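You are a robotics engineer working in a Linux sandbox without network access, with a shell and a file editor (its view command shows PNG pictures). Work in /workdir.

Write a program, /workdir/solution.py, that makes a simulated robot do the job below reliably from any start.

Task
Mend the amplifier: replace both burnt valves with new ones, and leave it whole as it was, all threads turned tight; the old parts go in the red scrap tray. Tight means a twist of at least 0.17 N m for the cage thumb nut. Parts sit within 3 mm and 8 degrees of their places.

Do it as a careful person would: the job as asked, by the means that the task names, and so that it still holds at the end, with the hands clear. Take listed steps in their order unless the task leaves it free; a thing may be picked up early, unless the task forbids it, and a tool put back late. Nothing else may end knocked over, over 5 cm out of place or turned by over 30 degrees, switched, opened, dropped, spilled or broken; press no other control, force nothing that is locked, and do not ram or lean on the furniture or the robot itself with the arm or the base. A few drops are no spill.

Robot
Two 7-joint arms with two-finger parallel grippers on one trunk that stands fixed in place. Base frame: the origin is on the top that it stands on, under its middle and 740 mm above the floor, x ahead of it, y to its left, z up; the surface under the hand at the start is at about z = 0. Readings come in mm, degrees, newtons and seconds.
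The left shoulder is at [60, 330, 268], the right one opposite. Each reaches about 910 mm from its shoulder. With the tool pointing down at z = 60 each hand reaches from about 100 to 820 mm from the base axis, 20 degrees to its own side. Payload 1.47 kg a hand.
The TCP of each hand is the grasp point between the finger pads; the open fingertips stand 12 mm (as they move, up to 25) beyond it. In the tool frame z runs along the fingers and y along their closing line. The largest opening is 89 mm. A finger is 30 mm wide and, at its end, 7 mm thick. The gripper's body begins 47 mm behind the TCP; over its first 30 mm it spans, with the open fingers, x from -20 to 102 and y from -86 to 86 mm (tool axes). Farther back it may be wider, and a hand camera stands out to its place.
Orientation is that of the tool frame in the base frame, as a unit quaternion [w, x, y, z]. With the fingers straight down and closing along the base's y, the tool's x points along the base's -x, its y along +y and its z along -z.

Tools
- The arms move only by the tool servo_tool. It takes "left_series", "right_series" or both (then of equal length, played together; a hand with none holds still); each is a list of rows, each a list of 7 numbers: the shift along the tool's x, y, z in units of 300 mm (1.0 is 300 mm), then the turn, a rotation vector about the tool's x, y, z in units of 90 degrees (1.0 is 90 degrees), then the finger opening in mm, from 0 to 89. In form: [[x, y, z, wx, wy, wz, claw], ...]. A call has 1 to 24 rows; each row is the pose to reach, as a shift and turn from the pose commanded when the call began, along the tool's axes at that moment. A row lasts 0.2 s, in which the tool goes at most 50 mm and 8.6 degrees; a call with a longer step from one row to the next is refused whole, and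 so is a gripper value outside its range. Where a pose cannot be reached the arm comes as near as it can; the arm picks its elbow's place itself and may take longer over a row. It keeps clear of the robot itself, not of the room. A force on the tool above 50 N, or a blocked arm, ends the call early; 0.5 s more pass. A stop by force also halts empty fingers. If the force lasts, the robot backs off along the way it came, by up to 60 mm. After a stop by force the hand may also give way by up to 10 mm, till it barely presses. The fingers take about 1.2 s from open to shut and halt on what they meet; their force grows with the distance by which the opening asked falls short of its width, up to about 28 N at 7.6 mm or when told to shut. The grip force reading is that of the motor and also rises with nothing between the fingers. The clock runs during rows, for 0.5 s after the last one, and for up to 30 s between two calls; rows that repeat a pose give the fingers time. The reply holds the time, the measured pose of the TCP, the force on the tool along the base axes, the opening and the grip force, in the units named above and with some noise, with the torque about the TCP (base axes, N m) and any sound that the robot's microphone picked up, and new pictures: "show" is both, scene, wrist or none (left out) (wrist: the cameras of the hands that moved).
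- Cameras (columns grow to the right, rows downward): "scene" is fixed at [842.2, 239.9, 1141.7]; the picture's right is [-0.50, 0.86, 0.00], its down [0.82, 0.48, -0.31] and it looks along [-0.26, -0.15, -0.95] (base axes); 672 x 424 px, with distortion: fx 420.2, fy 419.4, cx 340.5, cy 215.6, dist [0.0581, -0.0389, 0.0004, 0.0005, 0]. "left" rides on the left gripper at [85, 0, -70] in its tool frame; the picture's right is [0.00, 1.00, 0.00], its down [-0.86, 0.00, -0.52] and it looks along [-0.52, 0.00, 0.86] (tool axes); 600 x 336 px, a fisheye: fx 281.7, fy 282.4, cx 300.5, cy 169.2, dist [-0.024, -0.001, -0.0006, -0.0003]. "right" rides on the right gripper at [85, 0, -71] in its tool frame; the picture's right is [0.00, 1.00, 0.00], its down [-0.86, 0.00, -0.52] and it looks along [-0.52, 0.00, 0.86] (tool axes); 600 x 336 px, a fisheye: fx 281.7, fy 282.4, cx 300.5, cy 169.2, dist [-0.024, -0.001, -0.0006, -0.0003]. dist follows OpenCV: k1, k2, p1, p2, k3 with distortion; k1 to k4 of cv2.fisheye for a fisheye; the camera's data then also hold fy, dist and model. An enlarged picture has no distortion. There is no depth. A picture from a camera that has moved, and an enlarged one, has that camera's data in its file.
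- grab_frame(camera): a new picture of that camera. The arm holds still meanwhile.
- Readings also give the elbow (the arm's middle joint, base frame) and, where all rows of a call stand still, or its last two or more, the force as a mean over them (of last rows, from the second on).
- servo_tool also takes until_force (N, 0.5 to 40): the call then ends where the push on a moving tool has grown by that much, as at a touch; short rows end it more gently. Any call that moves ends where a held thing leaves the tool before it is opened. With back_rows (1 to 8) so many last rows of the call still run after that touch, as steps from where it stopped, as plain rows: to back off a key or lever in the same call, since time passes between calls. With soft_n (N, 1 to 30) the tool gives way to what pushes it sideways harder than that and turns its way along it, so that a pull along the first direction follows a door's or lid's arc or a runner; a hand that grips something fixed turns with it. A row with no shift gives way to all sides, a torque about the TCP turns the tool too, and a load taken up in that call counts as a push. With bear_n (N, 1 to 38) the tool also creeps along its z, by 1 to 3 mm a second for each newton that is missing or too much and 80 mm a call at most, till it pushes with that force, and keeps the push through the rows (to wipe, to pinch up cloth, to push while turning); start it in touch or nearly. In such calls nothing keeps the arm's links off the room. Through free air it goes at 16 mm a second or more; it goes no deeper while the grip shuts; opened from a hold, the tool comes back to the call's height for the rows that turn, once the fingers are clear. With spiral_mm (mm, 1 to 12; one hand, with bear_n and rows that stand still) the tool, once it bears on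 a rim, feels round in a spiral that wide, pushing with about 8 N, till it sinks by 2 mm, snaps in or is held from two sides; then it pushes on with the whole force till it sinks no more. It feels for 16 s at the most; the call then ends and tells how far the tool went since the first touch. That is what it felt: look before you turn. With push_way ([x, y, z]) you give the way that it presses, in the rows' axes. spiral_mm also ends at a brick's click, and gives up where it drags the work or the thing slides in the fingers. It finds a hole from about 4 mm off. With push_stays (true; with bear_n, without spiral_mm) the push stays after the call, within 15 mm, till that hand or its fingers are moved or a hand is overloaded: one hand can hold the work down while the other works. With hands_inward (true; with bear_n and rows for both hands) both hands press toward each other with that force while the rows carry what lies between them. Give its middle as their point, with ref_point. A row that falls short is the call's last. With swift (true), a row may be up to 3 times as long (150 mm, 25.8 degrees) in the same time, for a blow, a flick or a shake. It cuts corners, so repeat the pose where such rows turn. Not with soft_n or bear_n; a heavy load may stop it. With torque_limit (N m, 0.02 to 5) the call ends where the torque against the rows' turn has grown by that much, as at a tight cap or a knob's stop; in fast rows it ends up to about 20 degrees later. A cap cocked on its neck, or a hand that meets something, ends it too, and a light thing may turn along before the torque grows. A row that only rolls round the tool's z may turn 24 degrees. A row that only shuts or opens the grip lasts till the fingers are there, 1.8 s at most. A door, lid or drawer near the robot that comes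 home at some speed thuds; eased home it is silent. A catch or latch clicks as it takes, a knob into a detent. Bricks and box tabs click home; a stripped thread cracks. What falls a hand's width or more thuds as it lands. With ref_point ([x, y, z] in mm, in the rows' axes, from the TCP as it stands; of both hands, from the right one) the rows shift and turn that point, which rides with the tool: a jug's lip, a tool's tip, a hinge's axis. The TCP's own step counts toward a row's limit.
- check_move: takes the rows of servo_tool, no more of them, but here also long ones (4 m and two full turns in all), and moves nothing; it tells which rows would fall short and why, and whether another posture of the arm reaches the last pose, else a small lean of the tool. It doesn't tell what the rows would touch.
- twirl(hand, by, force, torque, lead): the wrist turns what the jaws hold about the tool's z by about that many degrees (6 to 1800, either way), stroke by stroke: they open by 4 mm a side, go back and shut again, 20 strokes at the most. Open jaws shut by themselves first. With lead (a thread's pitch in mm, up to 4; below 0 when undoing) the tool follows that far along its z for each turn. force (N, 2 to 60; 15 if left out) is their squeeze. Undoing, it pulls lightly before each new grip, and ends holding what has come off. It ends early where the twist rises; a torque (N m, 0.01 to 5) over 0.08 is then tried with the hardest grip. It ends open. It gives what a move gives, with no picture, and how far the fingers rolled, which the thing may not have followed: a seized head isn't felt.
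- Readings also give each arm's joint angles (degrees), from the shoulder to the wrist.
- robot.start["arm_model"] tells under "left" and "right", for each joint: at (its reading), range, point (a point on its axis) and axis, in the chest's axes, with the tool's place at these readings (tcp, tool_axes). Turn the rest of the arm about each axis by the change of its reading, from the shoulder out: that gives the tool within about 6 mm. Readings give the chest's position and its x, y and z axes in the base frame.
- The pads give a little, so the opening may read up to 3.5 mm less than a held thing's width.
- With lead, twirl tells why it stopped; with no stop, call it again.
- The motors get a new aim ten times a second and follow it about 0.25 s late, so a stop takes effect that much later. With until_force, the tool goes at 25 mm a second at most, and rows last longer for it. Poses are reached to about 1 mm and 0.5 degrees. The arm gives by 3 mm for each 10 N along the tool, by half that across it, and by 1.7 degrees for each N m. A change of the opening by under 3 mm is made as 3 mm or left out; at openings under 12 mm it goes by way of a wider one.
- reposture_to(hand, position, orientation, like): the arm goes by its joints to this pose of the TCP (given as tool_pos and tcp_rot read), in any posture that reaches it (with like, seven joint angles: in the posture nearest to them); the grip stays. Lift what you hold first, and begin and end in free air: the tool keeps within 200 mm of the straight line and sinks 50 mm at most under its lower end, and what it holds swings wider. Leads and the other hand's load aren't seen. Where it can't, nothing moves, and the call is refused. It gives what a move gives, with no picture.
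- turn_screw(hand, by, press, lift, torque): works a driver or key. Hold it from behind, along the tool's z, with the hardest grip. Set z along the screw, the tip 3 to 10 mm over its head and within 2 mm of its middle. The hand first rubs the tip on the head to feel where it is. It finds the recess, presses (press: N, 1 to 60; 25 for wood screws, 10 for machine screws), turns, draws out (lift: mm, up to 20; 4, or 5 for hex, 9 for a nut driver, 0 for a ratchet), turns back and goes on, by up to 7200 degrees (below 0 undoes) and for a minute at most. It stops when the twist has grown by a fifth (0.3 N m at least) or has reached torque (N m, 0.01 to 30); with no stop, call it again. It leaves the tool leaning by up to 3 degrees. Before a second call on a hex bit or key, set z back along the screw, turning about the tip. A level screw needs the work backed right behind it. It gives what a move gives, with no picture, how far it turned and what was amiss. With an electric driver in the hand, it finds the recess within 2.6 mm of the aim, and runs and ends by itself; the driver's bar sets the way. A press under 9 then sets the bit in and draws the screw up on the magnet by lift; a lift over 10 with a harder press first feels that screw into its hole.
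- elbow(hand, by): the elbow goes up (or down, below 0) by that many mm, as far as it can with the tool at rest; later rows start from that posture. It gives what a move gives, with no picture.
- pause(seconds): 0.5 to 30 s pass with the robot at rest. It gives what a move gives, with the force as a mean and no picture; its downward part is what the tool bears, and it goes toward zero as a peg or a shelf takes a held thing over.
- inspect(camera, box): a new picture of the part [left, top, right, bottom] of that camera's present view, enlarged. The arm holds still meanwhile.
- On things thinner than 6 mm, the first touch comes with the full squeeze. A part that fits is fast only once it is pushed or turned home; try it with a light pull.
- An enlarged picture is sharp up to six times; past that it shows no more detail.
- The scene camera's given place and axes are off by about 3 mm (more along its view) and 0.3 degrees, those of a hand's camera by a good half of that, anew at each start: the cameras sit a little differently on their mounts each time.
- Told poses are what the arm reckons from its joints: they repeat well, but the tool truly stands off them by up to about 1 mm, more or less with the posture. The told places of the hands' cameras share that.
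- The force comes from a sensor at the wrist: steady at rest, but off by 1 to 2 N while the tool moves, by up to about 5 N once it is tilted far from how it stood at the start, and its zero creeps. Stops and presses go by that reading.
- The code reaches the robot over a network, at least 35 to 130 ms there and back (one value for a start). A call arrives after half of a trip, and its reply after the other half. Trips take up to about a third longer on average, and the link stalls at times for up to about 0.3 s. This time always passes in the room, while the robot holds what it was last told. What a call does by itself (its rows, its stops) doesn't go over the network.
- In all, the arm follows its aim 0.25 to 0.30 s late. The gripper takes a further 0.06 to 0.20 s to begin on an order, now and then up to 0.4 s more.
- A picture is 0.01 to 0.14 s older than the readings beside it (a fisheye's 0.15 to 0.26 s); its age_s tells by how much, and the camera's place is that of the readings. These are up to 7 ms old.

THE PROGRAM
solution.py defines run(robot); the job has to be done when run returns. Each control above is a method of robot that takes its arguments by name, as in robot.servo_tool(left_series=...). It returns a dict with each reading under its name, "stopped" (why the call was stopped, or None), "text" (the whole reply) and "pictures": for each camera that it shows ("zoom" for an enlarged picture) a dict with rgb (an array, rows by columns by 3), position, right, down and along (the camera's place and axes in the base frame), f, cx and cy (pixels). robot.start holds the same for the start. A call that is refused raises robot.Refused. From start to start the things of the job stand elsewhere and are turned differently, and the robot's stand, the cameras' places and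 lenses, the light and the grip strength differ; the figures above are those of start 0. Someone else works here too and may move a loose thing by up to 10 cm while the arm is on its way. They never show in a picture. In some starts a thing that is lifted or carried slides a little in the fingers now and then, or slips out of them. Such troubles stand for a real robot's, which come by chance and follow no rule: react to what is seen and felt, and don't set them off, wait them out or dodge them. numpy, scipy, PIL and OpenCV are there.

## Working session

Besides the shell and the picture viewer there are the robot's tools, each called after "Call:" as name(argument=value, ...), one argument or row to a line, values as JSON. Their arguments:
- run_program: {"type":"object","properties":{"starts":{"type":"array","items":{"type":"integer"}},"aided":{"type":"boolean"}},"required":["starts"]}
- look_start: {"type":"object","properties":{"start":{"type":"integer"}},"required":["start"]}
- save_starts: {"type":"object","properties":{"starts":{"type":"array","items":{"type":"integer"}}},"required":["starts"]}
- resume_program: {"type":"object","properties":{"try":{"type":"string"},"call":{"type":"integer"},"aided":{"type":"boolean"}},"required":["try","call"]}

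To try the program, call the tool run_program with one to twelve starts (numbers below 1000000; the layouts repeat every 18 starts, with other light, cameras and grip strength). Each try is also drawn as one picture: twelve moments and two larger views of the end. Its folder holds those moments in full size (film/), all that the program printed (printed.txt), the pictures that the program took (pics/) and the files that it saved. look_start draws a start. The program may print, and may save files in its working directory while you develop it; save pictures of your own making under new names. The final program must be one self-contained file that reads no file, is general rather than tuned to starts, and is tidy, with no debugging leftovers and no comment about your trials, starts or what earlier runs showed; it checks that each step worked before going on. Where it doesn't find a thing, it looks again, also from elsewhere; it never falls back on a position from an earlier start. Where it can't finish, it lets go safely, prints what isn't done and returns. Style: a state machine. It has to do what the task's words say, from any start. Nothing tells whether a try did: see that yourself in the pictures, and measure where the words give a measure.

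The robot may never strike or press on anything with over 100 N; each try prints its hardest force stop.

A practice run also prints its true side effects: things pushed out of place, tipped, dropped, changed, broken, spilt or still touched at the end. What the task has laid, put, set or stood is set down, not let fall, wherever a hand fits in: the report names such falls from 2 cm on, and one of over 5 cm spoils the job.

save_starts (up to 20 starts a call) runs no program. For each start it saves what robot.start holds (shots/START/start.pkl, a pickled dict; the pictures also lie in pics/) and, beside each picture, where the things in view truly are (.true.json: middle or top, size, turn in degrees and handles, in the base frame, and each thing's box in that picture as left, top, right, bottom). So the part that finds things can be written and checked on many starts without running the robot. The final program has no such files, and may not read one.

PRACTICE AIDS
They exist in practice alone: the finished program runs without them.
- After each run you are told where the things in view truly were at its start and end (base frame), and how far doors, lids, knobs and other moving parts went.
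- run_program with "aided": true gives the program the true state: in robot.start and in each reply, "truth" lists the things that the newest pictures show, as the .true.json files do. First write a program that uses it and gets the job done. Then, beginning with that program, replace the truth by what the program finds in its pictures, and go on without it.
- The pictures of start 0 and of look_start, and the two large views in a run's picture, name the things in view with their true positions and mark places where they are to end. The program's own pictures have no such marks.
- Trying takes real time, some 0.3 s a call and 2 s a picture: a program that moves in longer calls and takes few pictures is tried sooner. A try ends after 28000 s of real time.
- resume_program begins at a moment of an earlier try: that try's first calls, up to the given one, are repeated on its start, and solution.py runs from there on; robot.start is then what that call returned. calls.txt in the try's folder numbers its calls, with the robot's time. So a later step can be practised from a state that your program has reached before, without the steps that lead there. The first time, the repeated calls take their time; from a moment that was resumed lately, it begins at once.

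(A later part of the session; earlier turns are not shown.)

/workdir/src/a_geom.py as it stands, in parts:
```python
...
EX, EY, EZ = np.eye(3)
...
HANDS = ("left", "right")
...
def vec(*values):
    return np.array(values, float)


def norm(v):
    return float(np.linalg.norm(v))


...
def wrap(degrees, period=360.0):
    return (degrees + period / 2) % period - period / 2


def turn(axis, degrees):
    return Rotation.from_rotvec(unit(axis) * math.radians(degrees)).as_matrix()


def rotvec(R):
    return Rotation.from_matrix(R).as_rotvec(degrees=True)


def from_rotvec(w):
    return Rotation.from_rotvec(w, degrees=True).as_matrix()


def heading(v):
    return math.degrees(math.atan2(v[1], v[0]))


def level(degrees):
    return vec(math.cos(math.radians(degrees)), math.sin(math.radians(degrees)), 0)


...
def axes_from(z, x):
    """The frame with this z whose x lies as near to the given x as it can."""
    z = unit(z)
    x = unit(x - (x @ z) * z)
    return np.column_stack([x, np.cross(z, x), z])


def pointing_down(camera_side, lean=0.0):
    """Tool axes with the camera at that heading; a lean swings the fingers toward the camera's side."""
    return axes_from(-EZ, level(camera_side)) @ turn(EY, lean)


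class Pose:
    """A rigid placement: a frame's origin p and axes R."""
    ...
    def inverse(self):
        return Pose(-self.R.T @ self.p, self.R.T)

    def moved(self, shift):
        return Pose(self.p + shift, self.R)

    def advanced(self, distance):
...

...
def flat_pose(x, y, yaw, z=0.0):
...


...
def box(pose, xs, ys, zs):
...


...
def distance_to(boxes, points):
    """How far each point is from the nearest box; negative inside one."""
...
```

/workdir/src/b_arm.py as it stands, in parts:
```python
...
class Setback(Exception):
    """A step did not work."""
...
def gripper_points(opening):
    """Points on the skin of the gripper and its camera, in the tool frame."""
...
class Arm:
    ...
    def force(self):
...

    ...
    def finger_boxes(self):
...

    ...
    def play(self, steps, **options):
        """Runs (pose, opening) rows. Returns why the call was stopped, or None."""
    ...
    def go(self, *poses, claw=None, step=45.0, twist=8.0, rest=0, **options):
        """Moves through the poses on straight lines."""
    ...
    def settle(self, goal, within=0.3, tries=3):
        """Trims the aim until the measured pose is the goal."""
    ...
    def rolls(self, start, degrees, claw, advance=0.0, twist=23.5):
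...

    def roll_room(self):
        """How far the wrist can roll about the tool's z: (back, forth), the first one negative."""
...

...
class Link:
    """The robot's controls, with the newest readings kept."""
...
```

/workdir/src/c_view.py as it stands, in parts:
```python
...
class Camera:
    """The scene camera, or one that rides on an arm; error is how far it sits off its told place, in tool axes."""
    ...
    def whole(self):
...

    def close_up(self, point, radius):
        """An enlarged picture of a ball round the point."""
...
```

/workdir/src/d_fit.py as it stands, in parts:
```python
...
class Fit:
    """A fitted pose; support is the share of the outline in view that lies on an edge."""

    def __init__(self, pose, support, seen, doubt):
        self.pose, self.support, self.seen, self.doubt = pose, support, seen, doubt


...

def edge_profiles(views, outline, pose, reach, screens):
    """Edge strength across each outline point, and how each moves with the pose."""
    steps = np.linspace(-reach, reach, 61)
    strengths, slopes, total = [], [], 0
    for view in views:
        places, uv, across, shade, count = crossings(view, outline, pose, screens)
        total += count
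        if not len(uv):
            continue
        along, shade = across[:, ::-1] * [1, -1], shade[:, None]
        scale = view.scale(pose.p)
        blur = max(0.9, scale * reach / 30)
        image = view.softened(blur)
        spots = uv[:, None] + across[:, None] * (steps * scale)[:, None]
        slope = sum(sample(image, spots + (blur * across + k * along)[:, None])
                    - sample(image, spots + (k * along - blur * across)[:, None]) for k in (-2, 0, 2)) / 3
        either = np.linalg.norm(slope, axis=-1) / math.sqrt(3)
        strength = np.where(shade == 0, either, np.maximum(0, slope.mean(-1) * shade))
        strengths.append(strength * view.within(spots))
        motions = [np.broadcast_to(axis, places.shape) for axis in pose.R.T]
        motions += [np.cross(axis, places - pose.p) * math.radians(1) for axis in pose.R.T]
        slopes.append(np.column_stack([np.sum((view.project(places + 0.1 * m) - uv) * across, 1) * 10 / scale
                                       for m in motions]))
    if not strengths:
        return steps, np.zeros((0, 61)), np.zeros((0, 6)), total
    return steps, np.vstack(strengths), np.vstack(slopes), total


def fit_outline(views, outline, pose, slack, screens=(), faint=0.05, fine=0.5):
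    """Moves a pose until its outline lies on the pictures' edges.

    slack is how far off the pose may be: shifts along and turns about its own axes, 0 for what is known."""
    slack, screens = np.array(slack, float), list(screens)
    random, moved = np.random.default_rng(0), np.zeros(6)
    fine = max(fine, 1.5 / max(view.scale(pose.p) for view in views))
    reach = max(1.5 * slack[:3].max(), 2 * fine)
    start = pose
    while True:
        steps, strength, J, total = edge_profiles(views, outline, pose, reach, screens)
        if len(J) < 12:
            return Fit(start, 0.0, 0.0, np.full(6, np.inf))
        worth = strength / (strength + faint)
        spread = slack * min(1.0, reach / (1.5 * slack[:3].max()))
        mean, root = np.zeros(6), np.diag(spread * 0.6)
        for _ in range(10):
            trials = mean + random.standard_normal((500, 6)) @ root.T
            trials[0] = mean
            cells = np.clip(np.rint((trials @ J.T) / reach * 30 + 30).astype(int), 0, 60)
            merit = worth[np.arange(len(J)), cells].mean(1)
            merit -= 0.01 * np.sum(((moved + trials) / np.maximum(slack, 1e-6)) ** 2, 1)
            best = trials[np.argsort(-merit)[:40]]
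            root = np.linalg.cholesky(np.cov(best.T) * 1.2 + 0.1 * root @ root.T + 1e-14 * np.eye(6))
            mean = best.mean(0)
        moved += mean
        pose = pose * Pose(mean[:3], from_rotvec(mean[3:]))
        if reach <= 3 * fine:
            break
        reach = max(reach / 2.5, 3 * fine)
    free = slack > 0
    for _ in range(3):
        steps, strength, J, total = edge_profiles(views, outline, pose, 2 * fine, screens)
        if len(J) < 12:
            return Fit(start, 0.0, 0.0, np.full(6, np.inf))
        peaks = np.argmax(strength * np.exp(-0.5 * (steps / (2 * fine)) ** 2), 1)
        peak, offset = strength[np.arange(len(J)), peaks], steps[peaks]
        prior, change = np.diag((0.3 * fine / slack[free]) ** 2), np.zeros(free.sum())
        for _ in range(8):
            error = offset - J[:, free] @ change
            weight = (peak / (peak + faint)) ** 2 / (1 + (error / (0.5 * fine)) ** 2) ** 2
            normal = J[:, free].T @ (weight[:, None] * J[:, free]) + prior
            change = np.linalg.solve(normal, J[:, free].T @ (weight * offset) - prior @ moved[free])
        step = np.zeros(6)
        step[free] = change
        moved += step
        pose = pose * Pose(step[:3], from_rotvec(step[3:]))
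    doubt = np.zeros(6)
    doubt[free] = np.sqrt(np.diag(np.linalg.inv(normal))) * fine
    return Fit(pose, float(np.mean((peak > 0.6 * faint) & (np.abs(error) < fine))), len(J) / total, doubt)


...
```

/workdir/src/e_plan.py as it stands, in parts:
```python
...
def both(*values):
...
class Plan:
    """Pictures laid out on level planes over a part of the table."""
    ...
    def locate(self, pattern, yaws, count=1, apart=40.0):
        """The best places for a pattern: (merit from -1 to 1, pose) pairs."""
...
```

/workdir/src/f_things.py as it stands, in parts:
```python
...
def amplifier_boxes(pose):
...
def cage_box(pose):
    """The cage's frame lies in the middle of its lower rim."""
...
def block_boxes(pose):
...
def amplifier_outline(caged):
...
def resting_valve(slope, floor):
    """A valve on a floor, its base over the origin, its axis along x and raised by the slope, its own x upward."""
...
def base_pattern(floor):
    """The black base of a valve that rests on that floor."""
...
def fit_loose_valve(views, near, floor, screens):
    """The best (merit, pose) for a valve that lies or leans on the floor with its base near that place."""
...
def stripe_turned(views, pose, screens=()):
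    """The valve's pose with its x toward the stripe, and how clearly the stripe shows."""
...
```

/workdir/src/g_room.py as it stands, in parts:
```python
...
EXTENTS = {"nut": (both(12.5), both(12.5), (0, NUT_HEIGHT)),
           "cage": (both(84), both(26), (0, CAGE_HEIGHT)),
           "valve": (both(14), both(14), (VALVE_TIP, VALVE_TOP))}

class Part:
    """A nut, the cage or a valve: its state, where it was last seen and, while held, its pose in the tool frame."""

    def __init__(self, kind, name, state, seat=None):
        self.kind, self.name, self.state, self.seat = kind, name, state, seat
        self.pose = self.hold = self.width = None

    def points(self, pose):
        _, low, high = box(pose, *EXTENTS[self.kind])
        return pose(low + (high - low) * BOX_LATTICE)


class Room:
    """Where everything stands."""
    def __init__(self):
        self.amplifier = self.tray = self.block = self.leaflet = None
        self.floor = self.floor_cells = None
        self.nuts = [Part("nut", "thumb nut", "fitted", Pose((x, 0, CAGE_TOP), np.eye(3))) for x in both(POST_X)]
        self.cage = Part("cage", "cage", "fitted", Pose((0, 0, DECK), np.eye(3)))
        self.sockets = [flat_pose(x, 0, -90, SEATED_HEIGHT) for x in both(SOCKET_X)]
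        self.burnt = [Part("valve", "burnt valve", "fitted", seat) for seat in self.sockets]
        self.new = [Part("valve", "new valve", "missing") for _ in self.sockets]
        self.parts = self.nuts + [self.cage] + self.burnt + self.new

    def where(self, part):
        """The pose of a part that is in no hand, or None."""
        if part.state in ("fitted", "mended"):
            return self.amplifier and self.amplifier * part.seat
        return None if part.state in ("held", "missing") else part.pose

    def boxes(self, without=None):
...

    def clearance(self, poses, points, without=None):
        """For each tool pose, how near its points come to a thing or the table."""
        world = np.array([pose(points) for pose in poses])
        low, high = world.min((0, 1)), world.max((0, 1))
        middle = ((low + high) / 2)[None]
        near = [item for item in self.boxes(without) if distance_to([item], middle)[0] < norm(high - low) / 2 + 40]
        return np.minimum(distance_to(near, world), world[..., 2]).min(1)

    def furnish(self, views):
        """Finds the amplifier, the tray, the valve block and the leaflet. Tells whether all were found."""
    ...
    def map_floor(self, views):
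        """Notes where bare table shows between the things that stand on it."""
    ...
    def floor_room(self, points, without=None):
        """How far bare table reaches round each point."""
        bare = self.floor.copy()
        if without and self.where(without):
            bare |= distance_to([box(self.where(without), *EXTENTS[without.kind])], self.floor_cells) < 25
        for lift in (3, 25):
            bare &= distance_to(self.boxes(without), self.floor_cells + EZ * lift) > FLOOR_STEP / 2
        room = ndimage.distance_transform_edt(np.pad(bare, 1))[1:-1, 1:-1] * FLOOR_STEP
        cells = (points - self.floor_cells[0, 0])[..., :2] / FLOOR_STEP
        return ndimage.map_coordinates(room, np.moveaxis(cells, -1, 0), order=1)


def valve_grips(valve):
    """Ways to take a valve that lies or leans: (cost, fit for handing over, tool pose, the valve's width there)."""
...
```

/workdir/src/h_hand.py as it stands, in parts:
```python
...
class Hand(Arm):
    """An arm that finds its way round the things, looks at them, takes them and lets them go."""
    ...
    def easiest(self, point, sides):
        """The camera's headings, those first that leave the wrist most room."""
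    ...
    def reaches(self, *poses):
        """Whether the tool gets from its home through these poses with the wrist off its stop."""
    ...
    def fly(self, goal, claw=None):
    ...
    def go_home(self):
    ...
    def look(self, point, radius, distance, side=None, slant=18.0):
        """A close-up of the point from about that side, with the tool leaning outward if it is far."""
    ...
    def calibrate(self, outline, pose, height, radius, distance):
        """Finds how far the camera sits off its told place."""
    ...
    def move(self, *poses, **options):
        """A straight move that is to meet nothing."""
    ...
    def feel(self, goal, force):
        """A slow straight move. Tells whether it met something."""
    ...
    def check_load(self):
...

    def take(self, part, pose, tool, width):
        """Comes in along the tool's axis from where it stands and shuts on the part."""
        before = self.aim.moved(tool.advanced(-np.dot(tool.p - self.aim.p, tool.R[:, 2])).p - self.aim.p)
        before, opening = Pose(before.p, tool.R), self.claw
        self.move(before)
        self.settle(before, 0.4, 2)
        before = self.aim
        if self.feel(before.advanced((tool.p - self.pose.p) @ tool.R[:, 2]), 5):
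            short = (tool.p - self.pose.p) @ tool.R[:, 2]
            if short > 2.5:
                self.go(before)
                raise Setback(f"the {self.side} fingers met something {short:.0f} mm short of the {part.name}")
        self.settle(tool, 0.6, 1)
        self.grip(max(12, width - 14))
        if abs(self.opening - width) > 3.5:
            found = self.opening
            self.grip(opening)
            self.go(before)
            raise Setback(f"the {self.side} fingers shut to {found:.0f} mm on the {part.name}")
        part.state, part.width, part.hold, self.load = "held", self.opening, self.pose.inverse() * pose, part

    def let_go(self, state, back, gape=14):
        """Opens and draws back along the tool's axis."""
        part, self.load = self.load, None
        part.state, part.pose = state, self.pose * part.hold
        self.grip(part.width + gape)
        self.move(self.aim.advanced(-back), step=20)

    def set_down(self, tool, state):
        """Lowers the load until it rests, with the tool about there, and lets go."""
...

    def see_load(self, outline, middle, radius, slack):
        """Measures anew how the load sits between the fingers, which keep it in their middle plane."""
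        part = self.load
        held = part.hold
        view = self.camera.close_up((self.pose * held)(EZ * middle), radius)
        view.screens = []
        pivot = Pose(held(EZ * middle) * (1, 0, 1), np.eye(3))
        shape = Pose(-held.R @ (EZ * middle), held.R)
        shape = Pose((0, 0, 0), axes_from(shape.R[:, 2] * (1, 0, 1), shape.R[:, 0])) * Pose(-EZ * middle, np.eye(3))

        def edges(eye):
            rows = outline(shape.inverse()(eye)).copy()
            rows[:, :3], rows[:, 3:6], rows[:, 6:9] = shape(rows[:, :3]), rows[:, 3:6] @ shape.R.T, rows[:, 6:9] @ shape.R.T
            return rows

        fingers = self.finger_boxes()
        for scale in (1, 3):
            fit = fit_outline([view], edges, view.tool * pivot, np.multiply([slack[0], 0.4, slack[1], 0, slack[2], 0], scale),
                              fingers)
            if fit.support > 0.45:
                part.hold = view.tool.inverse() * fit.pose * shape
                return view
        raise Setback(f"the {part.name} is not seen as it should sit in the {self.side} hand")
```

```bash
cd /workdir; python3 - <<'E'
s=open('src/d_fit.py').read()
s=s.replace('''def edge_profiles(views, outline, pose, reach, screens):
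    """Edge strength across each outline point, and how each moves with the pose."""
''','''def edge_profiles(views, outline, pose, frame, reach, screens):
    """Edge strength across each outline point, and how each moves with shifts along and turns about the frame's axes."""
''')
s=s.replace('''for axis in pose.R.T]
        motions += [np.cross(axis, places - pose.p) * math.radians(1) for axis in pose.R.T]''','''for axis in frame.R.T]
        motions += [np.cross(axis, places - frame.p) * math.radians(1) for axis in frame.R.T]''')
s=s.replace('''screens=(), faint=0.05, fine=0.5):
    """Moves a pose until its outline lies on the pictures' edges.

    slack is how far off the pose may be: shifts along and turns about its own axes, 0 for what is known."""
    slack, screens = np.array(slack, float), list(screens)
''','''screens=(), frame=None, faint=0.05, fine=0.5):
    """Moves a pose until its outline lies on the pictures' edges.

    slack is how far off the pose may be: shifts along and turns about its own axes or the frame's, 0 for what is known."""
    slack, screens, frame = np.array(slack, float), list(screens), frame or pose
    body = frame.inverse() * pose
''')
s=s.replace('''    start = pose
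    while True:
        steps, strength, J, total = edge_profiles(views, outline, pose, reach, screens)
        if len(J) < 12:
            return Fit(start, 0.0, 0.0, np.full(6, np.inf))''','''    while True:
        steps, strength, J, total = edge_profiles(views, outline, frame * body, frame, reach, screens)
        if len(J) < 12:
            return Fit(pose, 0.0, 0.0)''')
s=s.replace('pose = pose * Pose(mean[:3], from_rotvec(mean[3:]))','frame = frame * Pose(mean[:3], from_rotvec(mean[3:]))')
s=s.replace('''edge_profiles(views, outline, pose, 2 * fine, screens)
        if len(J) < 12:
            return Fit(start, 0.0, 0.0, np.full(6, np.inf))''','''edge_profiles(views, outline, frame * body, frame, 2 * fine, screens)
        if len(J) < 12:
            return Fit(pose, 0.0, 0.0)''')
s=s.replace('''        pose = pose * Pose(step[:3], from_rotvec(step[3:]))
    doubt = np.zeros(6)
    doubt[free] = np.sqrt(np.diag(np.linalg.inv(normal))) * fine
    return Fit(pose, float(np.mean((peak > 0.6 * faint) & (np.abs(error) < fine))), len(J) / total, doubt)''','''        frame = frame * Pose(step[:3], from_rotvec(step[3:]))
    return Fit(frame * body, float(np.mean((peak > 0.6 * faint) & (np.abs(error) < fine))), len(J) / total)''')
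s=s.replace('''    def __init__(self, pose, support, seen, doubt):
        self.pose, self.support, self.seen, self.doubt = pose, support, seen, doubt''','''    def __init__(self, pose, support, seen):
        self.pose, self.support, self.seen = pose, support, seen''')
open('src/d_fit.py','w').write(s)

s=open('src/h_hand.py').read()
a=s.index('    def take(self'); b=s.index('    def let_go')
s=s[:a]+'''    def line_up(self, goal):
        """Goes to the goal exactly."""
        self.move(goal, step=25)
        self.settle(goal, 0.35, 2)

    def take(self, part, pose, tool, width):
        """Comes in along the tool's axis and shuts on the part."""
        depth, gape = (tool.p - self.aim.p) @ tool.R[:, 2], self.claw
        self.line_up(tool.advanced(-depth))
        before = self.aim
        if self.feel(before.advanced(depth), 5):
            short = (tool.p - self.pose.p) @ tool.R[:, 2]
            if short > 2.5:
                self.go(before)
                raise Setback(f"the {self.side} fingers met something {short:.0f} mm short of the {part.name}")
        self.settle(tool, 0.7, 1)
        found = self.grip(max(12, width - 14))
        if abs(found - width) > 3.5:
            self.grip(gape)
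            self.go(before)
            raise Setback(f"the {self.side} fingers shut to {found:.0f} mm on the {part.name}")
        part.state, part.width, part.hold, self.load = "held", found, self.pose.inverse() * pose, part

'''+s[b:]
a=s.index('    def see_load')
s=s[:a]+'''    def see_load(self):
        """Measures how the load sits between the fingers, which keep it in their middle plane."""
        part = self.load
        outline, middle, radius = LOOKS[part.kind]
        pivot = part.hold(EZ * middle) * (1, 0, 1)
        held = Pose(pivot, axes_from(part.hold.R[:, 2] * (1, 0, 1), part.hold.R[:, 0])) * Pose(-EZ * middle, np.eye(3))
        if part.kind == "cage":
            held.R = axes_from(held.R[:, 2], held.R[:, 0] * (1, 0, 1))
        view = self.camera.close_up(self.pose(pivot), radius)
        view.screens = self.finger_boxes()
        for shift, tilt in ((2, 3), (6, 12), (12, 25)):
            fit = fit_outline([view], outline, view.tool * held, [shift, 0.3, shift, 0, tilt, 0],
                              frame=view.tool * Pose(pivot, np.eye(3)))
            if fit.support > 0.45:
                part.hold = view.tool.inverse() * fit.pose
                return view
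        raise Setback(f"the {part.name} is not seen as it should sit in the {self.side} hand")


'''
open('src/h_hand.py','w').write(s)

s=open('src/g_room.py').read()
s=s.replace('''

class Part:''','''LOOKS = {"nut": (nut_outline, NUT_HEIGHT, 26), "cage": (cage_outline, CAGE_HEIGHT, 95), "valve": (valve_outline, 0, 48)}


class Part:''')
s=s.replace('''        self.floor = self.floor_cells = None
''','''        self.floor = self.floor_cells = None
        self.reserved = []
''')
s=s.replace('''distance_to(self.boxes(without), self.floor_cells + EZ * lift)''','''distance_to(self.boxes(without) + self.reserved, self.floor_cells + EZ * lift)''')
open('src/g_room.py','w').write(s)
E
cat > src/i_job.py <<'E'
# ---------------------------------------------------------------- the job

NUT_GRIP, CAGE_GRIP, VALVE_GRIP = 27.5, 85.0, 32.0
NUT_WIDTH, CAGE_WIDTH, GLASS_WIDTH = 24.8, 52.0, 28.8
PITCH, TIGHT = 1.0, 0.24
STRIPE_SIDES = (55, -55, 70, -70, 90, -90, 120, -120)
HANDOVER = Pose((500, -130, 270), axes_from(turn(EZ, 80) @ turn(EY, -40) @ EX, EZ) @ turn(EZ, 15))


def from_above(pose, height, side):
    """The tool on a part's axis at that height, its camera turned by side from the part's x."""
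    return pose * Pose(EZ * height, pointing_down(side))


def rolled_for(hold):
    """The turn about a held valve's axis that brings the hand to the side of its x."""
    return flat_pose(0, 0, -heading(hold.R.T @ vec(0.3, 0, -1)))


class Job:
    """The state machine: each state does one step, checks it and names the next state."""

    def __init__(self, robot):
        self.link, self.room = Link(robot), Room()
        hands = {side: Hand(self.link, side, self.room) for side in HANDS}
        self.left, self.right = hands.values()
        self.left.other, self.right.other = self.right, self.left
        for side, hand in hands.items():
            hand.camera = Camera(self.link, side, hands)
        self.scene = Camera(self.link, "scene", hands)
        self.first_views = [self.scene.lens, self.left.camera.lens, self.right.camera.lens]
        self.part = self.socket = self.purpose = None
        self.measured, self.setbacks = False, []

    # ---- deciding

    def choose(self):
        room = self.room
        load = self.left.load or self.right.load
        mended = all(valve.state == "mended" for valve in room.new)
        if not self.measured:
            return "measure"
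        if load:
            self.part = load
            if load in room.burnt:
                return "scrap"
            if load in room.new:
                return "plug" if self.left.load else self.purpose
            if not mended:
                return "park"
            return "fit_cage" if load is room.cage else "fit_nut"
        steps = [(room.nuts, "fitted", "undo_nut"), ([room.cage], "fitted", "lift_cage"), (room.burnt, "fitted", "pull_valve"),
                 (room.burnt + room.new, "missing", "find_valves"), (room.burnt, "loose", "fetch_lying"),
                 (room.new, "standing", "fetch_standing"), (room.new, "loose", "fetch_lying"),
                 ([room.cage], "missing", "find_part"), ([room.cage], "loose", "fetch_part"),
                 (room.nuts, "started", "tighten_nut"), (room.nuts, "missing", "find_part"), (room.nuts, "loose", "fetch_part")]
        for parts, state, step in steps:
            for self.part in parts:
                if self.part.state == state:
                    return step
        return "finish"

    def free_seats(self, parts, seats):
        return [seat for seat in seats if not any(part.seat is seat and part.state in ("mended", "started") for part in parts)]

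    # ---- looking

    def survey(self):
        views, self.first_views = self.first_views, []
        for side in (90, 0, -90):
            views.append(self.right.look(vec(580, -240, 0), 900, 480, -side))
            self.right.go_home()
            views += [self.left.look(vec(560, 100, 0), 900, 480, side), self.left.look(vec(600, 420, 0), 900, 480, side)]
            views.append(self.scene.whole())
            if self.room.furnish(views):
                self.room.map_floor(views)
                self.measured = False
                return "choose"
        raise Setback("the amplifier, the tray and the valve block are not all in sight")

    def measure(self):
        """Fixes the amplifier's pose by its two posts."""
        hand, room, places = self.left, self.room, []
        self.right.go_home()
        for seat in room.posts:
            nut = next((nut for nut in room.nuts if nut.seat is seat and nut.state in ("fitted", "started", "mended")), None)
            outline, height = (nut_outline, NUT_HEIGHT) if nut else (stud_outline, STUD_TOP - CAGE_TOP)
            pose = (room.amplifier * seat).moved(EZ * (nut.rise if nut else 0))
            if hand.camera.error.any():
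                views = [hand.look(pose(EZ * height), 24, 155, hand.aim.yaw if places else None, 32)]
            else:
                views = hand.calibrate(outline, pose, height, 26, 155)
            fit = fit_outline(views, outline, pose, [5, 5, 0, 0, 0, 0])
            if fit.support < 0.45:
                raise Setback("a post of the amplifier is not where it was")
            places.append(fit.pose.p)
        if abs(norm(places[0] - places[1]) - 2 * POST_X) > 1.5:
            raise Setback("the amplifier's posts do not match")
        room.amplifier = flat_pose(*np.mean(places, 0)[:2], heading(places[0] - places[1]))
        self.measured = True
        return "choose"

    # ---- nuts and cage

    def sight(self, hand, part, pose, tool, gape):
        """Goes to where it can take the part and returns its pose as seen from there, or None."""
        outline, middle, radius = LOOKS[part.kind]
        hand.other.go_home()
        hand.fly(tool, gape)
        view = hand.camera.close_up(pose(EZ * middle), radius + 4)
        fit = fit_outline([view], outline, pose, [4, 4, 0, 0, 0, 3 if part.kind == "cage" else 0])
        return fit.pose if fit.support > 0.45 else None

    def wind_up(self, hand, direction):
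        """Rolls the wrist to the end from which it can turn furthest that way, and returns how far that is."""
        back, forth = hand.roll_room()
        hand.play(hand.rolls(hand.aim, (back + 6) if direction > 0 else (forth - 6), hand.claw))
        return direction * (forth - back - 12)

    def grasp_nut(self, nut, direction):
        """Takes a nut that is on its post, with the wrist ready for a stroke; returns the stroke's angle."""
        hand, state = self.left, nut.state
        pose = self.room.where(nut)
        pose = self.sight(hand, nut, pose, from_above(pose, NUT_GRIP + 45, hand.outward(pose.p) - pose.yaw), 36)
        if pose is None:
            raise Setback("the thumb nut is not where it was")
        stroke = self.wind_up(hand, direction)
        hand.take(nut, pose, from_above(pose, NUT_GRIP, hand.aim.yaw - pose.yaw), NUT_WIDTH)
        nut.state, hand.load = state, None
        return stroke

    def undo_nut(self):
        hand, nut = self.left, self.part
        stroke, shut, gape = self.grasp_nut(nut, -1), NUT_WIDTH - 14, NUT_WIDTH + 8
        for _ in range(14):
            rows = [(hand.aim, shut)] + hand.rolls(hand.aim, stroke, shut, PITCH * stroke / 360)
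            end, test = rows[-1][0], nut.rise > 4.2
            nut.rise -= PITCH * stroke / 360
            if hand.play(rows + [(end.advanced(-3), shut)] * (3 if test else 0), swift=True):
                raise Setback("the thumb nut does not turn")
            if abs(hand.opening - NUT_WIDTH) > 3:
                raise Setback("the fingers have lost the thumb nut")
            if test and hand.force[2] > -2:
                nut.state, nut.rise, hand.load = "held", 0.0, nut
                hand.move(hand.aim.advanced(-20), step=8)
                return "choose"
            hand.play([(end, shut)] * test + [(end, gape)] + hand.rolls(end, -stroke, gape))
        raise Setback("the thumb nut does not come off")

    def lift_cage(self):
        hand, cage = self.left, self.part
        pose = self.room.where(cage)
        side = hand.easiest(pose.p, (pose.yaw, pose.yaw + 180))[0] - pose.yaw
        pose = self.sight(hand, cage, pose, from_above(pose, CAGE_GRIP + 60, side), 75)
        if pose is None:
            raise Setback("the cage is not where it was")
        hand.take(cage, pose, from_above(pose, CAGE_GRIP, side), CAGE_WIDTH)
        hand.move(hand.aim.advanced(-18), step=6)
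        hand.move(hand.aim.advanced(-100), step=25)
        return "choose"

    def parking(self, part, hold):
        """A pose on bare table for a nut or the cage, which the left hand reaches with that hold."""
        hand, room, options = self.left, self.room, []
        (length, _), (width, _), _ = EXTENTS[part.kind]
        cells = room.floor_cells[::2, ::2].reshape(-1, 3)
        cells = cells[room.floor_room(cells) > width + 10]
        for yaw in range(0, 360, 15):
            spine = np.outer(np.linspace(-1, 1, 7) * (length - 0.6 * width), level(yaw))
            spare = room.floor_room(cells[:, None] + spine).min(1) - width
            for cell, room_left in zip(cells[spare > 10], spare[spare > 10]):
                side = yaw + hold.inverse().yaw - hand.outward(cell)
                options.append((norm(cell - room.amplifier.p) / 100 - min(room_left, 40) / 8 + abs(wrap(side)) / 120
                                + max(0, 280 - norm(cell - room.block.p)) / 30
                                + max(0, norm(cell - hand.chain.shoulder * (1, 1, 0)) - 600) / 30, *cell[:2], yaw))
        skin = gripper_points(2 * width + 24)
        for _, x, y, yaw in sorted(options):
            tool = flat_pose(x, y, yaw) * hold.inverse()
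            if room.clearance([tool.moved(EZ * 15), tool.moved(EZ * 60)], skin).min() > 14 and hand.reaches(tool.moved(EZ * 90), tool):
                return flat_pose(x, y, yaw)
        raise Setback(f"there is no room on the table for the {part.name}")

    def park(self):
        hand, room, part = self.left, self.room, self.part
        room.reserved = []
        if part.kind == "nut" and room.cage.state == "fitted":
            room.reserved = [cage_box(self.parking(room.cage, Pose(EZ * CAGE_GRIP, pointing_down(0)).inverse()))]
        hand.fly(hand.aim)
        hand.see_load()
        hand.set_down(self.parking(part, part.hold) * part.hold.inverse(), "loose")
        part.pose, room.reserved = flat_pose(*part.pose.p[:2], part.pose.yaw), []
        return "choose"

    def fetch_part(self):
        hand, room, part = self.left, self.room, self.part
        pose, caged = part.pose, part is room.cage
        height, width = (CAGE_GRIP, CAGE_WIDTH) if caged else (NUT_GRIP, NUT_WIDTH)
        sides = hand.easiest(pose.p, pose.yaw + np.arange(0, 360, 180 if caged else 15))
        for side in sides:
            tool = from_above(pose, height, side - pose.yaw)
            onward = [from_above(room.amplifier * part.seat, height + 115, side - pose.yaw)] if caged else []
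            if (room.clearance([tool.moved(EZ * 12), tool.moved(EZ * 50)], gripper_points(width + 20), part).min() > 5
                    and hand.reaches(tool) and hand.reaches(*onward)):
                break
        else:
            raise Setback(f"the {part.name} lies where the hand cannot take it")
        pose = self.sight(hand, part, pose, tool.advanced(-50), width + 20)
        if pose is None:
            part.state = "missing"
            return "choose"
        hand.take(part, pose, from_above(pose, height, side - pose.yaw), width)
        hand.move(hand.aim.advanced(-40), step=15)
        return "choose"

    def find_part(self):
        raise Setback(f"the {self.part.name} is not found")

    def lower_onto(self, hand, seat, early):
        """Lowers the load along the seat's axis; tells how far above the seat it touches."""
        tool = seat * hand.load.hold.inverse()
        hand.line_up(tool.moved(EZ * (early + 5)))
        hand.feel(hand.aim.moved(-EZ * (early + 9)), 3)
        return hand.pose.p[2] - tool.p[2]

    def fit_cage(self):
        hand, room, cage = self.left, self.room, self.part
        seat = room.amplifier * cage.seat
        self.right.go_home()
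        hand.fly((seat * cage.hold.inverse()).moved(EZ * 118))
        hand.see_load()
        tool = seat * cage.hold.inverse()
        hand.move(tool.moved(EZ * 118))
        if hand.feel(tool.moved(EZ * 18), 5):
            hand.move(tool.moved(EZ * 118))
            raise Setback("the cage meets something on its way down")
        if self.lower_onto(hand, seat, 11) > 3:
            hand.play([(hand.aim, hand.claw)] * 2, bear_n=8, spiral_mm=4)
        if hand.pose.p[2] - tool.p[2] > 3:
            hand.move(tool.moved(EZ * 118))
            raise Setback("the cage does not go onto its posts")
        hand.let_go("mended", 60, 20)
        return "choose"

    def fit_nut(self):
        hand, room, nut = self.left, self.room, self.part
        nut.seat = self.free_seats(room.nuts, room.posts)[0]
        seat = room.amplifier * nut.seat
        hand.fly(from_above(seat, NUT_GRIP + 48, hand.outward(seat.p) - seat.yaw))
        stroke = self.wind_up(hand, 1)
        hand.grip(hand.claw, rest=1)
        hand.see_load()
        fit = fit_outline([hand.camera.close_up(seat(EZ * 6), 14)], stud_outline, seat, [2.5, 2.5, 0, 0, 0, 0])
        if fit.support < 0.4:
            raise Setback("the post is not where it was")
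        seat = Pose(fit.pose.p, turn(EZ, (hand.aim * nut.hold).yaw))
        nut.rise = self.lower_onto(hand, seat, 11)
        if nut.rise > 8.5:
            hand.play([(hand.aim, hand.claw)] * 2, bear_n=6, spiral_mm=3)
            nut.rise = (hand.pose * nut.hold).p[2] - seat.p[2]
        if nut.rise > 8.5:
            hand.move(hand.aim.advanced(-30))
            raise Setback("the thumb nut does not find its post")
        nut.state, hand.load = "started", None
        return self.screw_down(nut, stroke)

    def tighten_nut(self):
        return self.screw_down(self.part, self.grasp_nut(self.part, 1))

    def screw_down(self, nut, stroke):
        hand, shut, gape = self.left, NUT_WIDTH - 14, NUT_WIDTH + 8
        for _ in range(14):
            start = hand.aim
            hand.grip(shut)
            if hand.play(hand.rolls(start, stroke, shut, PITCH * stroke / 360, 23.5 if nut.rise > 2 else 8), swift=True, torque_limit=TIGHT):
                nut.state, nut.rise = "mended", 0.0
                hand.grip(shut, rest=2)
                hand.grip(gape)
                hand.move(hand.aim.advanced(-45))
                return "choose"
            nut.rise -= PITCH * stroke / 360
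            hand.play([(hand.aim, gape)] + hand.rolls(hand.aim, -stroke, gape))
        raise Setback("the thumb nut does not get tight")

    # ---- burnt valves

    def pull_valve(self):
        hand, room, valve = self.left, self.room, self.part
        pose = room.where(valve)
        side = hand.easiest(pose.p, (pose.yaw + 90, pose.yaw - 90))[0] - pose.yaw
        self.right.go_home()
        hand.fly(from_above(pose, VALVE_GRIP + 75, side), 44)
        self.check_amplifier(hand)
        hand.take(valve, pose, from_above(pose, VALVE_GRIP, side), GLASS_WIDTH)
        try:
            hand.move(hand.aim.advanced(-27), step=3)
            if hand.force[2] < -5:
                raise Setback("the burnt valve does not come out")
        except Setback:
            valve.state, hand.load = "fitted", None
            raise
        hand.move(hand.aim.advanced(-105), step=30)
        return "choose"

    def check_amplifier(self, hand):
        amplifier = self.room.amplifier
        view = hand.camera.close_up(amplifier(EZ * DECK), 130)
        fit = fit_outline([view], amplifier_outline(False), amplifier, [2, 2, 0, 0, 0, 1], self.room.tall_boxes(), fine=0.8)
        if fit.support < 0.35 or norm(fit.pose.p - amplifier.p) > 2.5:
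            raise Setback("the amplifier is not where it was")

    def lay_down(self, hand, options, floor, state, suits=None):
        """Lays the held valve on a floor, at the best of the (cost, x, y, heading of its top) that the hand reaches."""
        valve, room = hand.load, self.room
        rolled, skin = rolled_for(valve.hold), gripper_points(valve.width + 14)
        slopes = (28, 36, 45) if abs(valve.hold.R[2, 2]) > 0.8 else (-2, 15, 28)
        for _, x, y, yaw, slope in sorted((cost + slope / 10, x, y, yaw, slope) for cost, x, y, yaw in options for slope in slopes):
            pose = flat_pose(x, y, yaw) * resting_valve(slope, floor) * rolled
            tool = pose * valve.hold.inverse()
            if (room.clearance([tool.moved(EZ * 3), tool.advanced(-45), tool.moved(EZ * 30)], skin).min() > 4
                    and (suits is None or suits(x, y, yaw)) and hand.reaches(tool.moved(EZ * 100), tool)):
                hand.set_down(tool, state)
                valve.pose = flat_pose(x, y, yaw) * resting_valve(-2, floor)
                return
        raise Setback(f"there is no place to lay the {valve.name}")

    def see_tray(self, hand):
        """Looks at the tray anew, and returns that view."""
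        room = self.room
        view = hand.look(room.tray(EZ * 15), 150, 300, None, 12)
        fit = fit_outline([view], tray_outline, room.tray, [6, 6, 0, 0, 0, 3], fine=1.0)
        if fit.support * fit.seen < 0.4:
            raise Setback("the tray is not where it was")
        room.tray = fit.pose
        return view

    def scrap(self):
        hand, room, valve = self.left, self.room, self.part
        hand.fly(hand.aim)
        hand.see_load()
        self.see_tray(hand)
        options, others = [], [box(other.pose, *EXTENTS["valve"]) for other in room.burnt if other.state == "scrapped"]
        for x, y, yaw in itertools.product(range(-50, 51, 10), range(-70, 71, 10), range(0, 360, 15)):
            spine = flat_pose(x, y, yaw)(np.outer((-14, 0, 25, 50), EX))
            spare = min(np.min((71, 96) - np.abs(spine[:, :2])), distance_to(others, room.tray(spine) + EZ * 18).min()) - 16
            if spare > 6:
                place = room.tray * flat_pose(x, y, yaw)
                options.append((abs(wrap(place.yaw + 180 - hand.outward(place.p))) / 40 - min(spare, 24) / 5, *place.p[:2], place.yaw))
        self.lay_down(hand, options, TRAY_FLOOR, "scrapped")
        return "check_tray"

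    def check_tray(self):
        hand, room = self.left, self.room
        view, scrapped = self.see_tray(hand), [valve for valve in room.burnt if valve.state == "scrapped"]
        found = Plan([view], room.tray.p, 120, 3.0).locate(base_pattern(TRAY_FLOOR), [0], 6, 28)
        found = [near for merit, near in found if merit > 0 and np.all(np.abs(room.tray.inverse()(near.p)[:2]) < (65, 90))]
        for valve, near in zip(scrapped, found):
            valve.pose = fit_loose_valve([view], near.p, TRAY_FLOOR, [])[0][1]
        return "choose"

    # ---- new valves

    def find_valves(self):
        hand, room = self.right, self.room
        self.left.go_home()
        wanted = [valve for valve in room.new if valve.state == "missing"]
        wide = hand.look(room.block.p, 300, 400, 100)
        fit = fit_outline([wide], block_outline, room.block, [8, 8, 0, 0, 0, 5], fine=1.0)
        if fit.support < 0.4:
            raise Setback("the valve block is not where it was")
        if hand.camera.error.any():
            views = [hand.look(fit.pose(EZ * 30), 130, 240, hand.outward(fit.pose.p) + swing, 22) for swing in (90, -90)]
        else:
            views = hand.calibrate(block_outline, fit.pose, BLOCK_HEIGHT, 130, 240)
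        room.block = fit_outline(views, block_outline, fit.pose, [4, 4, 0, 0, 0, 2]).pose
        known = [valve.pose for valve in room.new if valve.state in ("standing", "loose")]
        found = []
        for x in both(HOLE_X):
            fit = fit_outline(views, valve_outline, room.block * flat_pose(x, 0, 0, STANDING_HEIGHT), [2, 2, 0, 3, 3, 0],
                              block_boxes(room.block))
            if fit.support > 0.4 and all(norm(fit.pose.p - pose.p) > 30 for pose in known):
                found.append(("standing", fit.pose))
        plan = Plan([wide] + views, room.block.p, 260, 4.0, amplifier_boxes(room.amplifier))
        for merit, near in plan.locate(base_pattern(0), [0], 10, 30):
            taken = [box(pose, *EXTENTS["valve"]) for pose in known + [pose for _, pose in found]]
            if len(found) >= len(wanted) or merit < 0.05:
                break
            if distance_to(taken, (near.p + EZ * 18)[None])[0] > 12:
                pose = self.see_lying(hand, near.p, 0, taken)
                if pose and distance_to(taken, pose.p[None])[0] > 5:
                    found.append(("loose", pose))
        for valve, (valve.state, valve.pose) in zip(wanted, found):
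            pass
        if len(found) < len(wanted):
            raise Setback("a new valve is not found")
        return "choose"

    def see_lying(self, hand, near, floor, screens):
        """The pose of a valve that lies or leans with its base near that place, from two close views; or None."""
        point, outward = near * (1, 1, 0) + EZ * (floor + 18), hand.outward(near)
        views = [hand.look(point, 95, 230, outward + swing, 16) for swing in (70, -70)]
        merit, pose = fit_loose_valve(views, near, floor, self.room.boxes() + screens)[0]
        if merit < 0.55:
            return None
        return flat_pose(*pose(EZ * VALVE_BASE)[:2], heading(pose.R[:, 2])) * resting_valve(-2, floor) if abs(pose.R[2, 2]) < 0.15 else pose

    def circle(self, hand, pose, screens, slack):
        """Looks at a valve from over its top at three rolls; returns its pose, x toward its stripe, or None."""
        back, forth = hand.roll_room()
        start, views = hand.aim, []
        for roll in sorted((back + forth) / 2 + vec(-120, 0, 120), reverse=back + forth > 0):
            hand.play(hand.rolls(hand.aim, wrap(roll - rotvec(start.R.T @ hand.aim.R)[2]), hand.claw))
            hand.grip(hand.claw, rest=1)
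            views.append(hand.camera.close_up(pose.p, 52))
        fit = fit_outline(views, valve_outline, pose, slack, screens)
        pose, clarity = stripe_turned(views, fit.pose, screens)
        return pose if fit.support > 0.4 and clarity > 0.12 else None

    def plugging_grips(self, hand, pose):
        """The grips from above on a valve with which the hand can plug it in: (tool, socket)."""
        room, skin = self.room, gripper_points(GLASS_WIDTH + 12)
        sockets = sorted(self.free_seats(room.new, room.sockets),
                         key=lambda socket: -norm((room.amplifier * socket).p - hand.chain.shoulder))
        for lean, side, socket in itertools.product((0, 14), STRIPE_SIDES, sockets):
            grip = Pose(EZ * VALVE_GRIP, pointing_down(side, lean))
            seated = room.amplifier * socket * grip
            if (room.clearance([seated], skin)[0] > 3 and hand.reaches(seated.moved(EZ * 125), seated)
                    and hand.reaches(pose * grip)):
                yield pose * grip, socket

    def fetch_standing(self):
        hand, room, valve = self.right, self.room, self.part
        self.left.go_home()
        hand.fly(from_above(valve.pose, VALVE_GRIP + 55, hand.outward(valve.pose.p) - valve.pose.yaw), 60)
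        pose = self.circle(hand, valve.pose, room.boxes(valve), [3, 3, 0, 3, 3, 0])
        if pose is None:
            valve.state = "missing"
            return "choose"
        tool, self.socket = next(self.plugging_grips(hand, pose), (None, None))
        self.purpose = "plug" if tool else "set_aside"
        tool = tool or from_above(pose, VALVE_GRIP, hand.outward(pose.p) - pose.yaw)
        hand.fly(tool.advanced(-55), GLASS_WIDTH + 14)
        hand.take(valve, pose, tool, GLASS_WIDTH)
        hand.move(hand.aim.moved(EZ * 24), step=6)
        hand.move(hand.aim.moved(EZ * 60), step=30)
        return "choose"

    def lying_grip(self, hand, valve, pose):
        """The best grip on a valve that lies or leans: (fit for handing over, tool, width), or None."""
        grips = valve_grips(pose)
        gaps = np.min([self.room.clearance([grip[2].advanced(-back) for grip in grips], gripper_points(38), valve)
                       for back in (0, 12, 50)], 0)
        for _, k in sorted((grip[0] - min(gap, 4) / 2, k) for k, (grip, gap) in enumerate(zip(grips, gaps)) if gap >= 1):
            if hand.reaches(grips[k][2].advanced(-60), grips[k][2]):
                return grips[k][1:]
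        return None

    def fetch_lying(self):
        hand, room, valve = self.right, self.room, self.part
        self.left.go_home()
        grip = self.lying_grip(hand, valve, valve.pose)
        if grip is None:
            raise Setback(f"the {valve.name} lies where the hand cannot take it")
        passes, tool, width = grip
        hand.fly(tool.advanced(-60), 50)
        views = [hand.camera.close_up(valve.pose.p, 70)]
        fit = fit_outline(views, valve_outline, valve.pose, [0, 3, 3, 4, 0, 0], room.boxes(valve),
                          Pose(valve.pose.p, axes_from(valve.pose.R[:, 2] * (1, 1, 0), EZ)))
        if fit.support < 0.4:
            valve.state = "missing"
            return "choose"
        tool = fit.pose * valve.pose.inverse() * tool
        hand.grip(38)
        hand.take(valve, fit.pose, tool, width - 0.4)
        self.purpose = "hand_over" if passes else "set_aside"
        hand.move(hand.aim.advanced(-40), step=10)
        return "choose"

    def set_aside(self):
        """Lays a valve on open table, where it can be taken well."""
        hand, room, valve = self.right, self.room, self.part
        cells = room.floor_cells[::3, ::3].reshape(-1, 3)
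        cells = cells[room.floor_room(cells) > 30]
        here, options = hand.pose * valve.hold, []
        for yaw in range(0, 360, 20):
            spare = room.floor_room(cells[:, None] + np.outer((-14, 20, 54), level(yaw))).min(1)
            options += [(norm(cell - here.p) / 100 - min(room_left, 75) / 10 + abs(wrap(yaw + 180 - hand.outward(cell))) / 90, *cell[:2], yaw)
                        for cell, room_left in zip(cells, spare) if room_left > 34]
        self.lay_down(hand, options, 0, "loose")
        valve.state = "missing"
        valve.pose = self.see_lying(hand, valve.pose(EZ * VALVE_BASE), 0, []) or valve.pose
        valve.state = "loose"
        return "choose"

    def hand_over(self):
        giver, taker, room, valve = self.right, self.left, self.room, self.part
        rolled = rolled_for(valve.hold)
        giver.fly(HANDOVER * rolled * valve.hold.inverse())
        giver.see_load()
        pose = giver.pose * valve.hold
        taker.fly(from_above(pose * rolled.inverse(), VALVE_GRIP + 55, 0), 60)
        pose = self.circle(taker, pose, [], [3, 3, 3, 3, 3, 0])
        if pose is None:
            raise Setback("the valve's stripe is not seen")
        tool, self.socket = next(self.plugging_grips(taker, pose), (None, None))
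        if tool is None:
            raise Setback("the left hand has no grip with which to plug the valve in")
        taker.fly(tool.advanced(-55), GLASS_WIDTH + 14)
        taker.take(valve, pose, tool, GLASS_WIDTH)
        giver.load = None
        giver.grip(55)
        giver.move(giver.aim.advanced(-70), step=25)
        taker.check_load()
        giver.go_home()
        return "choose"

    def plug(self):
        hand, room, valve = self.left if self.left.load else self.right, self.room, self.part
        seat = room.amplifier * self.socket
        hand.other.go_home()
        hand.fly((seat * valve.hold.inverse()).moved(EZ * 125))
        hand.see_load()
        hand.move((seat * valve.hold.inverse()).moved(EZ * 125))
        hand.move((seat * valve.hold.inverse()).moved(EZ * 70), rest=2)
        rim = seat.moved(EZ * (SOCKET_TOP - SEATED_HEIGHT))
        fit = fit_outline([hand.camera.close_up(rim.p, 24)], socket_outline, rim, [3, 3, 0, 0, 0, 2], fine=0.3)
        if fit.support < 0.5:
            hand.move(hand.aim.moved(EZ * 55))
            raise Setback("the socket is not where it was")
        seat = seat.moved(fit.pose.p - rim.p)
        self.lower_onto(hand, seat, 14)
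        hand.play([(hand.aim, hand.claw)] * 2, bear_n=30, spiral_mm=3)
        if (hand.pose * valve.hold).p[2] > SEATED_HEIGHT + 2.5:
            hand.move(hand.aim.moved(EZ * 110), step=15)
            raise Setback("the new valve does not go into its socket")
        valve.seat = self.socket
        hand.let_go("mended", 75, 12)
        return "choose"

    # ---- ending

    def recover(self):
        for hand in (self.left, self.right):
            if not hand.load:
                hand.grip(min(89, hand.opening + 12))
            if hand.aim.p[2] < 220:
                hand.go(hand.aim.advanced(-60), step=15)
        return "survey"

    def finish(self):
        self.left.go_home()
        self.right.go_home()
        return None

    def step(self, state):
        try:
            return getattr(self, state)()
        except Setback as setback:
            print(f"{state}: {setback}")
            self.setbacks.append(state)
            return "recover" if self.setbacks.count(state) < 5 else None


def run(robot):
    job, state = Job(robot), "survey"
    while state:
        state = job.step(state)
E
python3 - <<'E'
s=open('/workdir/src/g_room.py').read()
s=s.replace('''        self.pose = self.hold = self.width = None
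''','''        self.pose = self.hold = self.width = None
        self.rise = 0.0
''')
s=s.replace('''        self.nuts = [Part("nut", "thumb nut", "fitted", Pose((x, 0, CAGE_TOP), np.eye(3))) for x in both(POST_X)]
''','''        self.posts = [flat_pose(x, 0, 0, CAGE_TOP) for x in both(POST_X)]
        self.nuts = [Part("nut", "thumb nut", "fitted", seat) for seat in self.posts]
''')
s=s.replace('''        if part.state in ("fitted", "mended"):
            return self.amplifier and self.amplifier * part.seat''','''        if part.state in ("fitted", "started", "mended"):
            return self.amplifier and (self.amplifier * part.seat).moved(EZ * part.rise)''')
s=s.replace('''    def clearance(self''','''    def tall_boxes(self):
        """What stands on the amplifier's deck and may hide parts of it."""
        return [item for item in self.boxes() if item[0](item[2])[2] > TRANSFORMER_TOP + 5]

    def clearance(self''')
open('/workdir/src/g_room.py','w').write(s)
E
```

```text
(no output)
```

```bash
cd /workdir; wc -l src/*.py; grep -n "def " src/h_hand.py src/g_room.py | head -60; python3 -c "import lab; print('loads')"
```

```text
   140 src/a_geom.py
   230 src/b_arm.py
    70 src/base0.py
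   136 src/c_view.py
   191 src/d_fit.py
    24 src/dev.py
    19 src/e1.py
    22 src/e2.py
    31 src/e3.py
    25 src/e4.py
    57 src/e5.py
    39 src/e6.py
    25 src/e7.py
    79 src/e_plan.py
   195 src/f_things.py
   120 src/g_room.py
   190 src/h_hand.py
   566 src/i_job.py
  2159 total
src/h_hand.py:6:    def __init__(self, link, side, room):
src/h_hand.py:11:    def outward(self, point):
src/h_hand.py:14:    def easiest(self, point, sides):
src/h_hand.py:18:    def skin(self, claw):
src/h_hand.py:23:    def reaches(self, *poses):
src/h_hand.py:33:    def is_clear(self, poses, skin):
src/h_hand.py:48:    def way_to(self, goal, claw):
src/h_hand.py:66:    def try_flight(self, goal, claw=None):
src/h_hand.py:83:    def fly(self, goal, claw=None):
src/h_hand.py:87:    def go_home(self):
src/h_hand.py:90:    def look(self, point, radius, distance, side=None, slant=18.0):
src/h_hand.py:101:    def calibrate(self, outline, pose, height, radius, distance):
src/h_hand.py:113:    def move(self, *poses, **options):
src/h_hand.py:120:    def feel(self, goal, force):
src/h_hand.py:126:    def check_load(self):
src/h_hand.py:132:    def line_up(self, goal):
src/h_hand.py:137:    def take(self, part, pose, tool, width):
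src/h_hand.py:155:    def let_go(self, state, back, gape=14):
src/h_hand.py:162:    def set_down(self, tool, state):
src/h_hand.py:172:    def see_load(self):
src/g_room.py:13:    def __init__(self, kind, name, state, seat=None):
src/g_room.py:18:    def points(self, pose):
src/g_room.py:26:    def __init__(self):
src/g_room.py:38:    def where(self, part):
src/g_room.py:44:    def boxes(self, without=None):
src/g_room.py:52:    def tall_boxes(self):
src/g_room.py:56:    def clearance(self, poses, points, without=None):
src/g_room.py:64:    def furnish(self, views):
src/g_room.py:81:    def map_floor(self, views):
src/g_room.py:92:    def floor_room(self, points, without=None):
src/g_room.py:104:def valve_grips(valve):
loads
```

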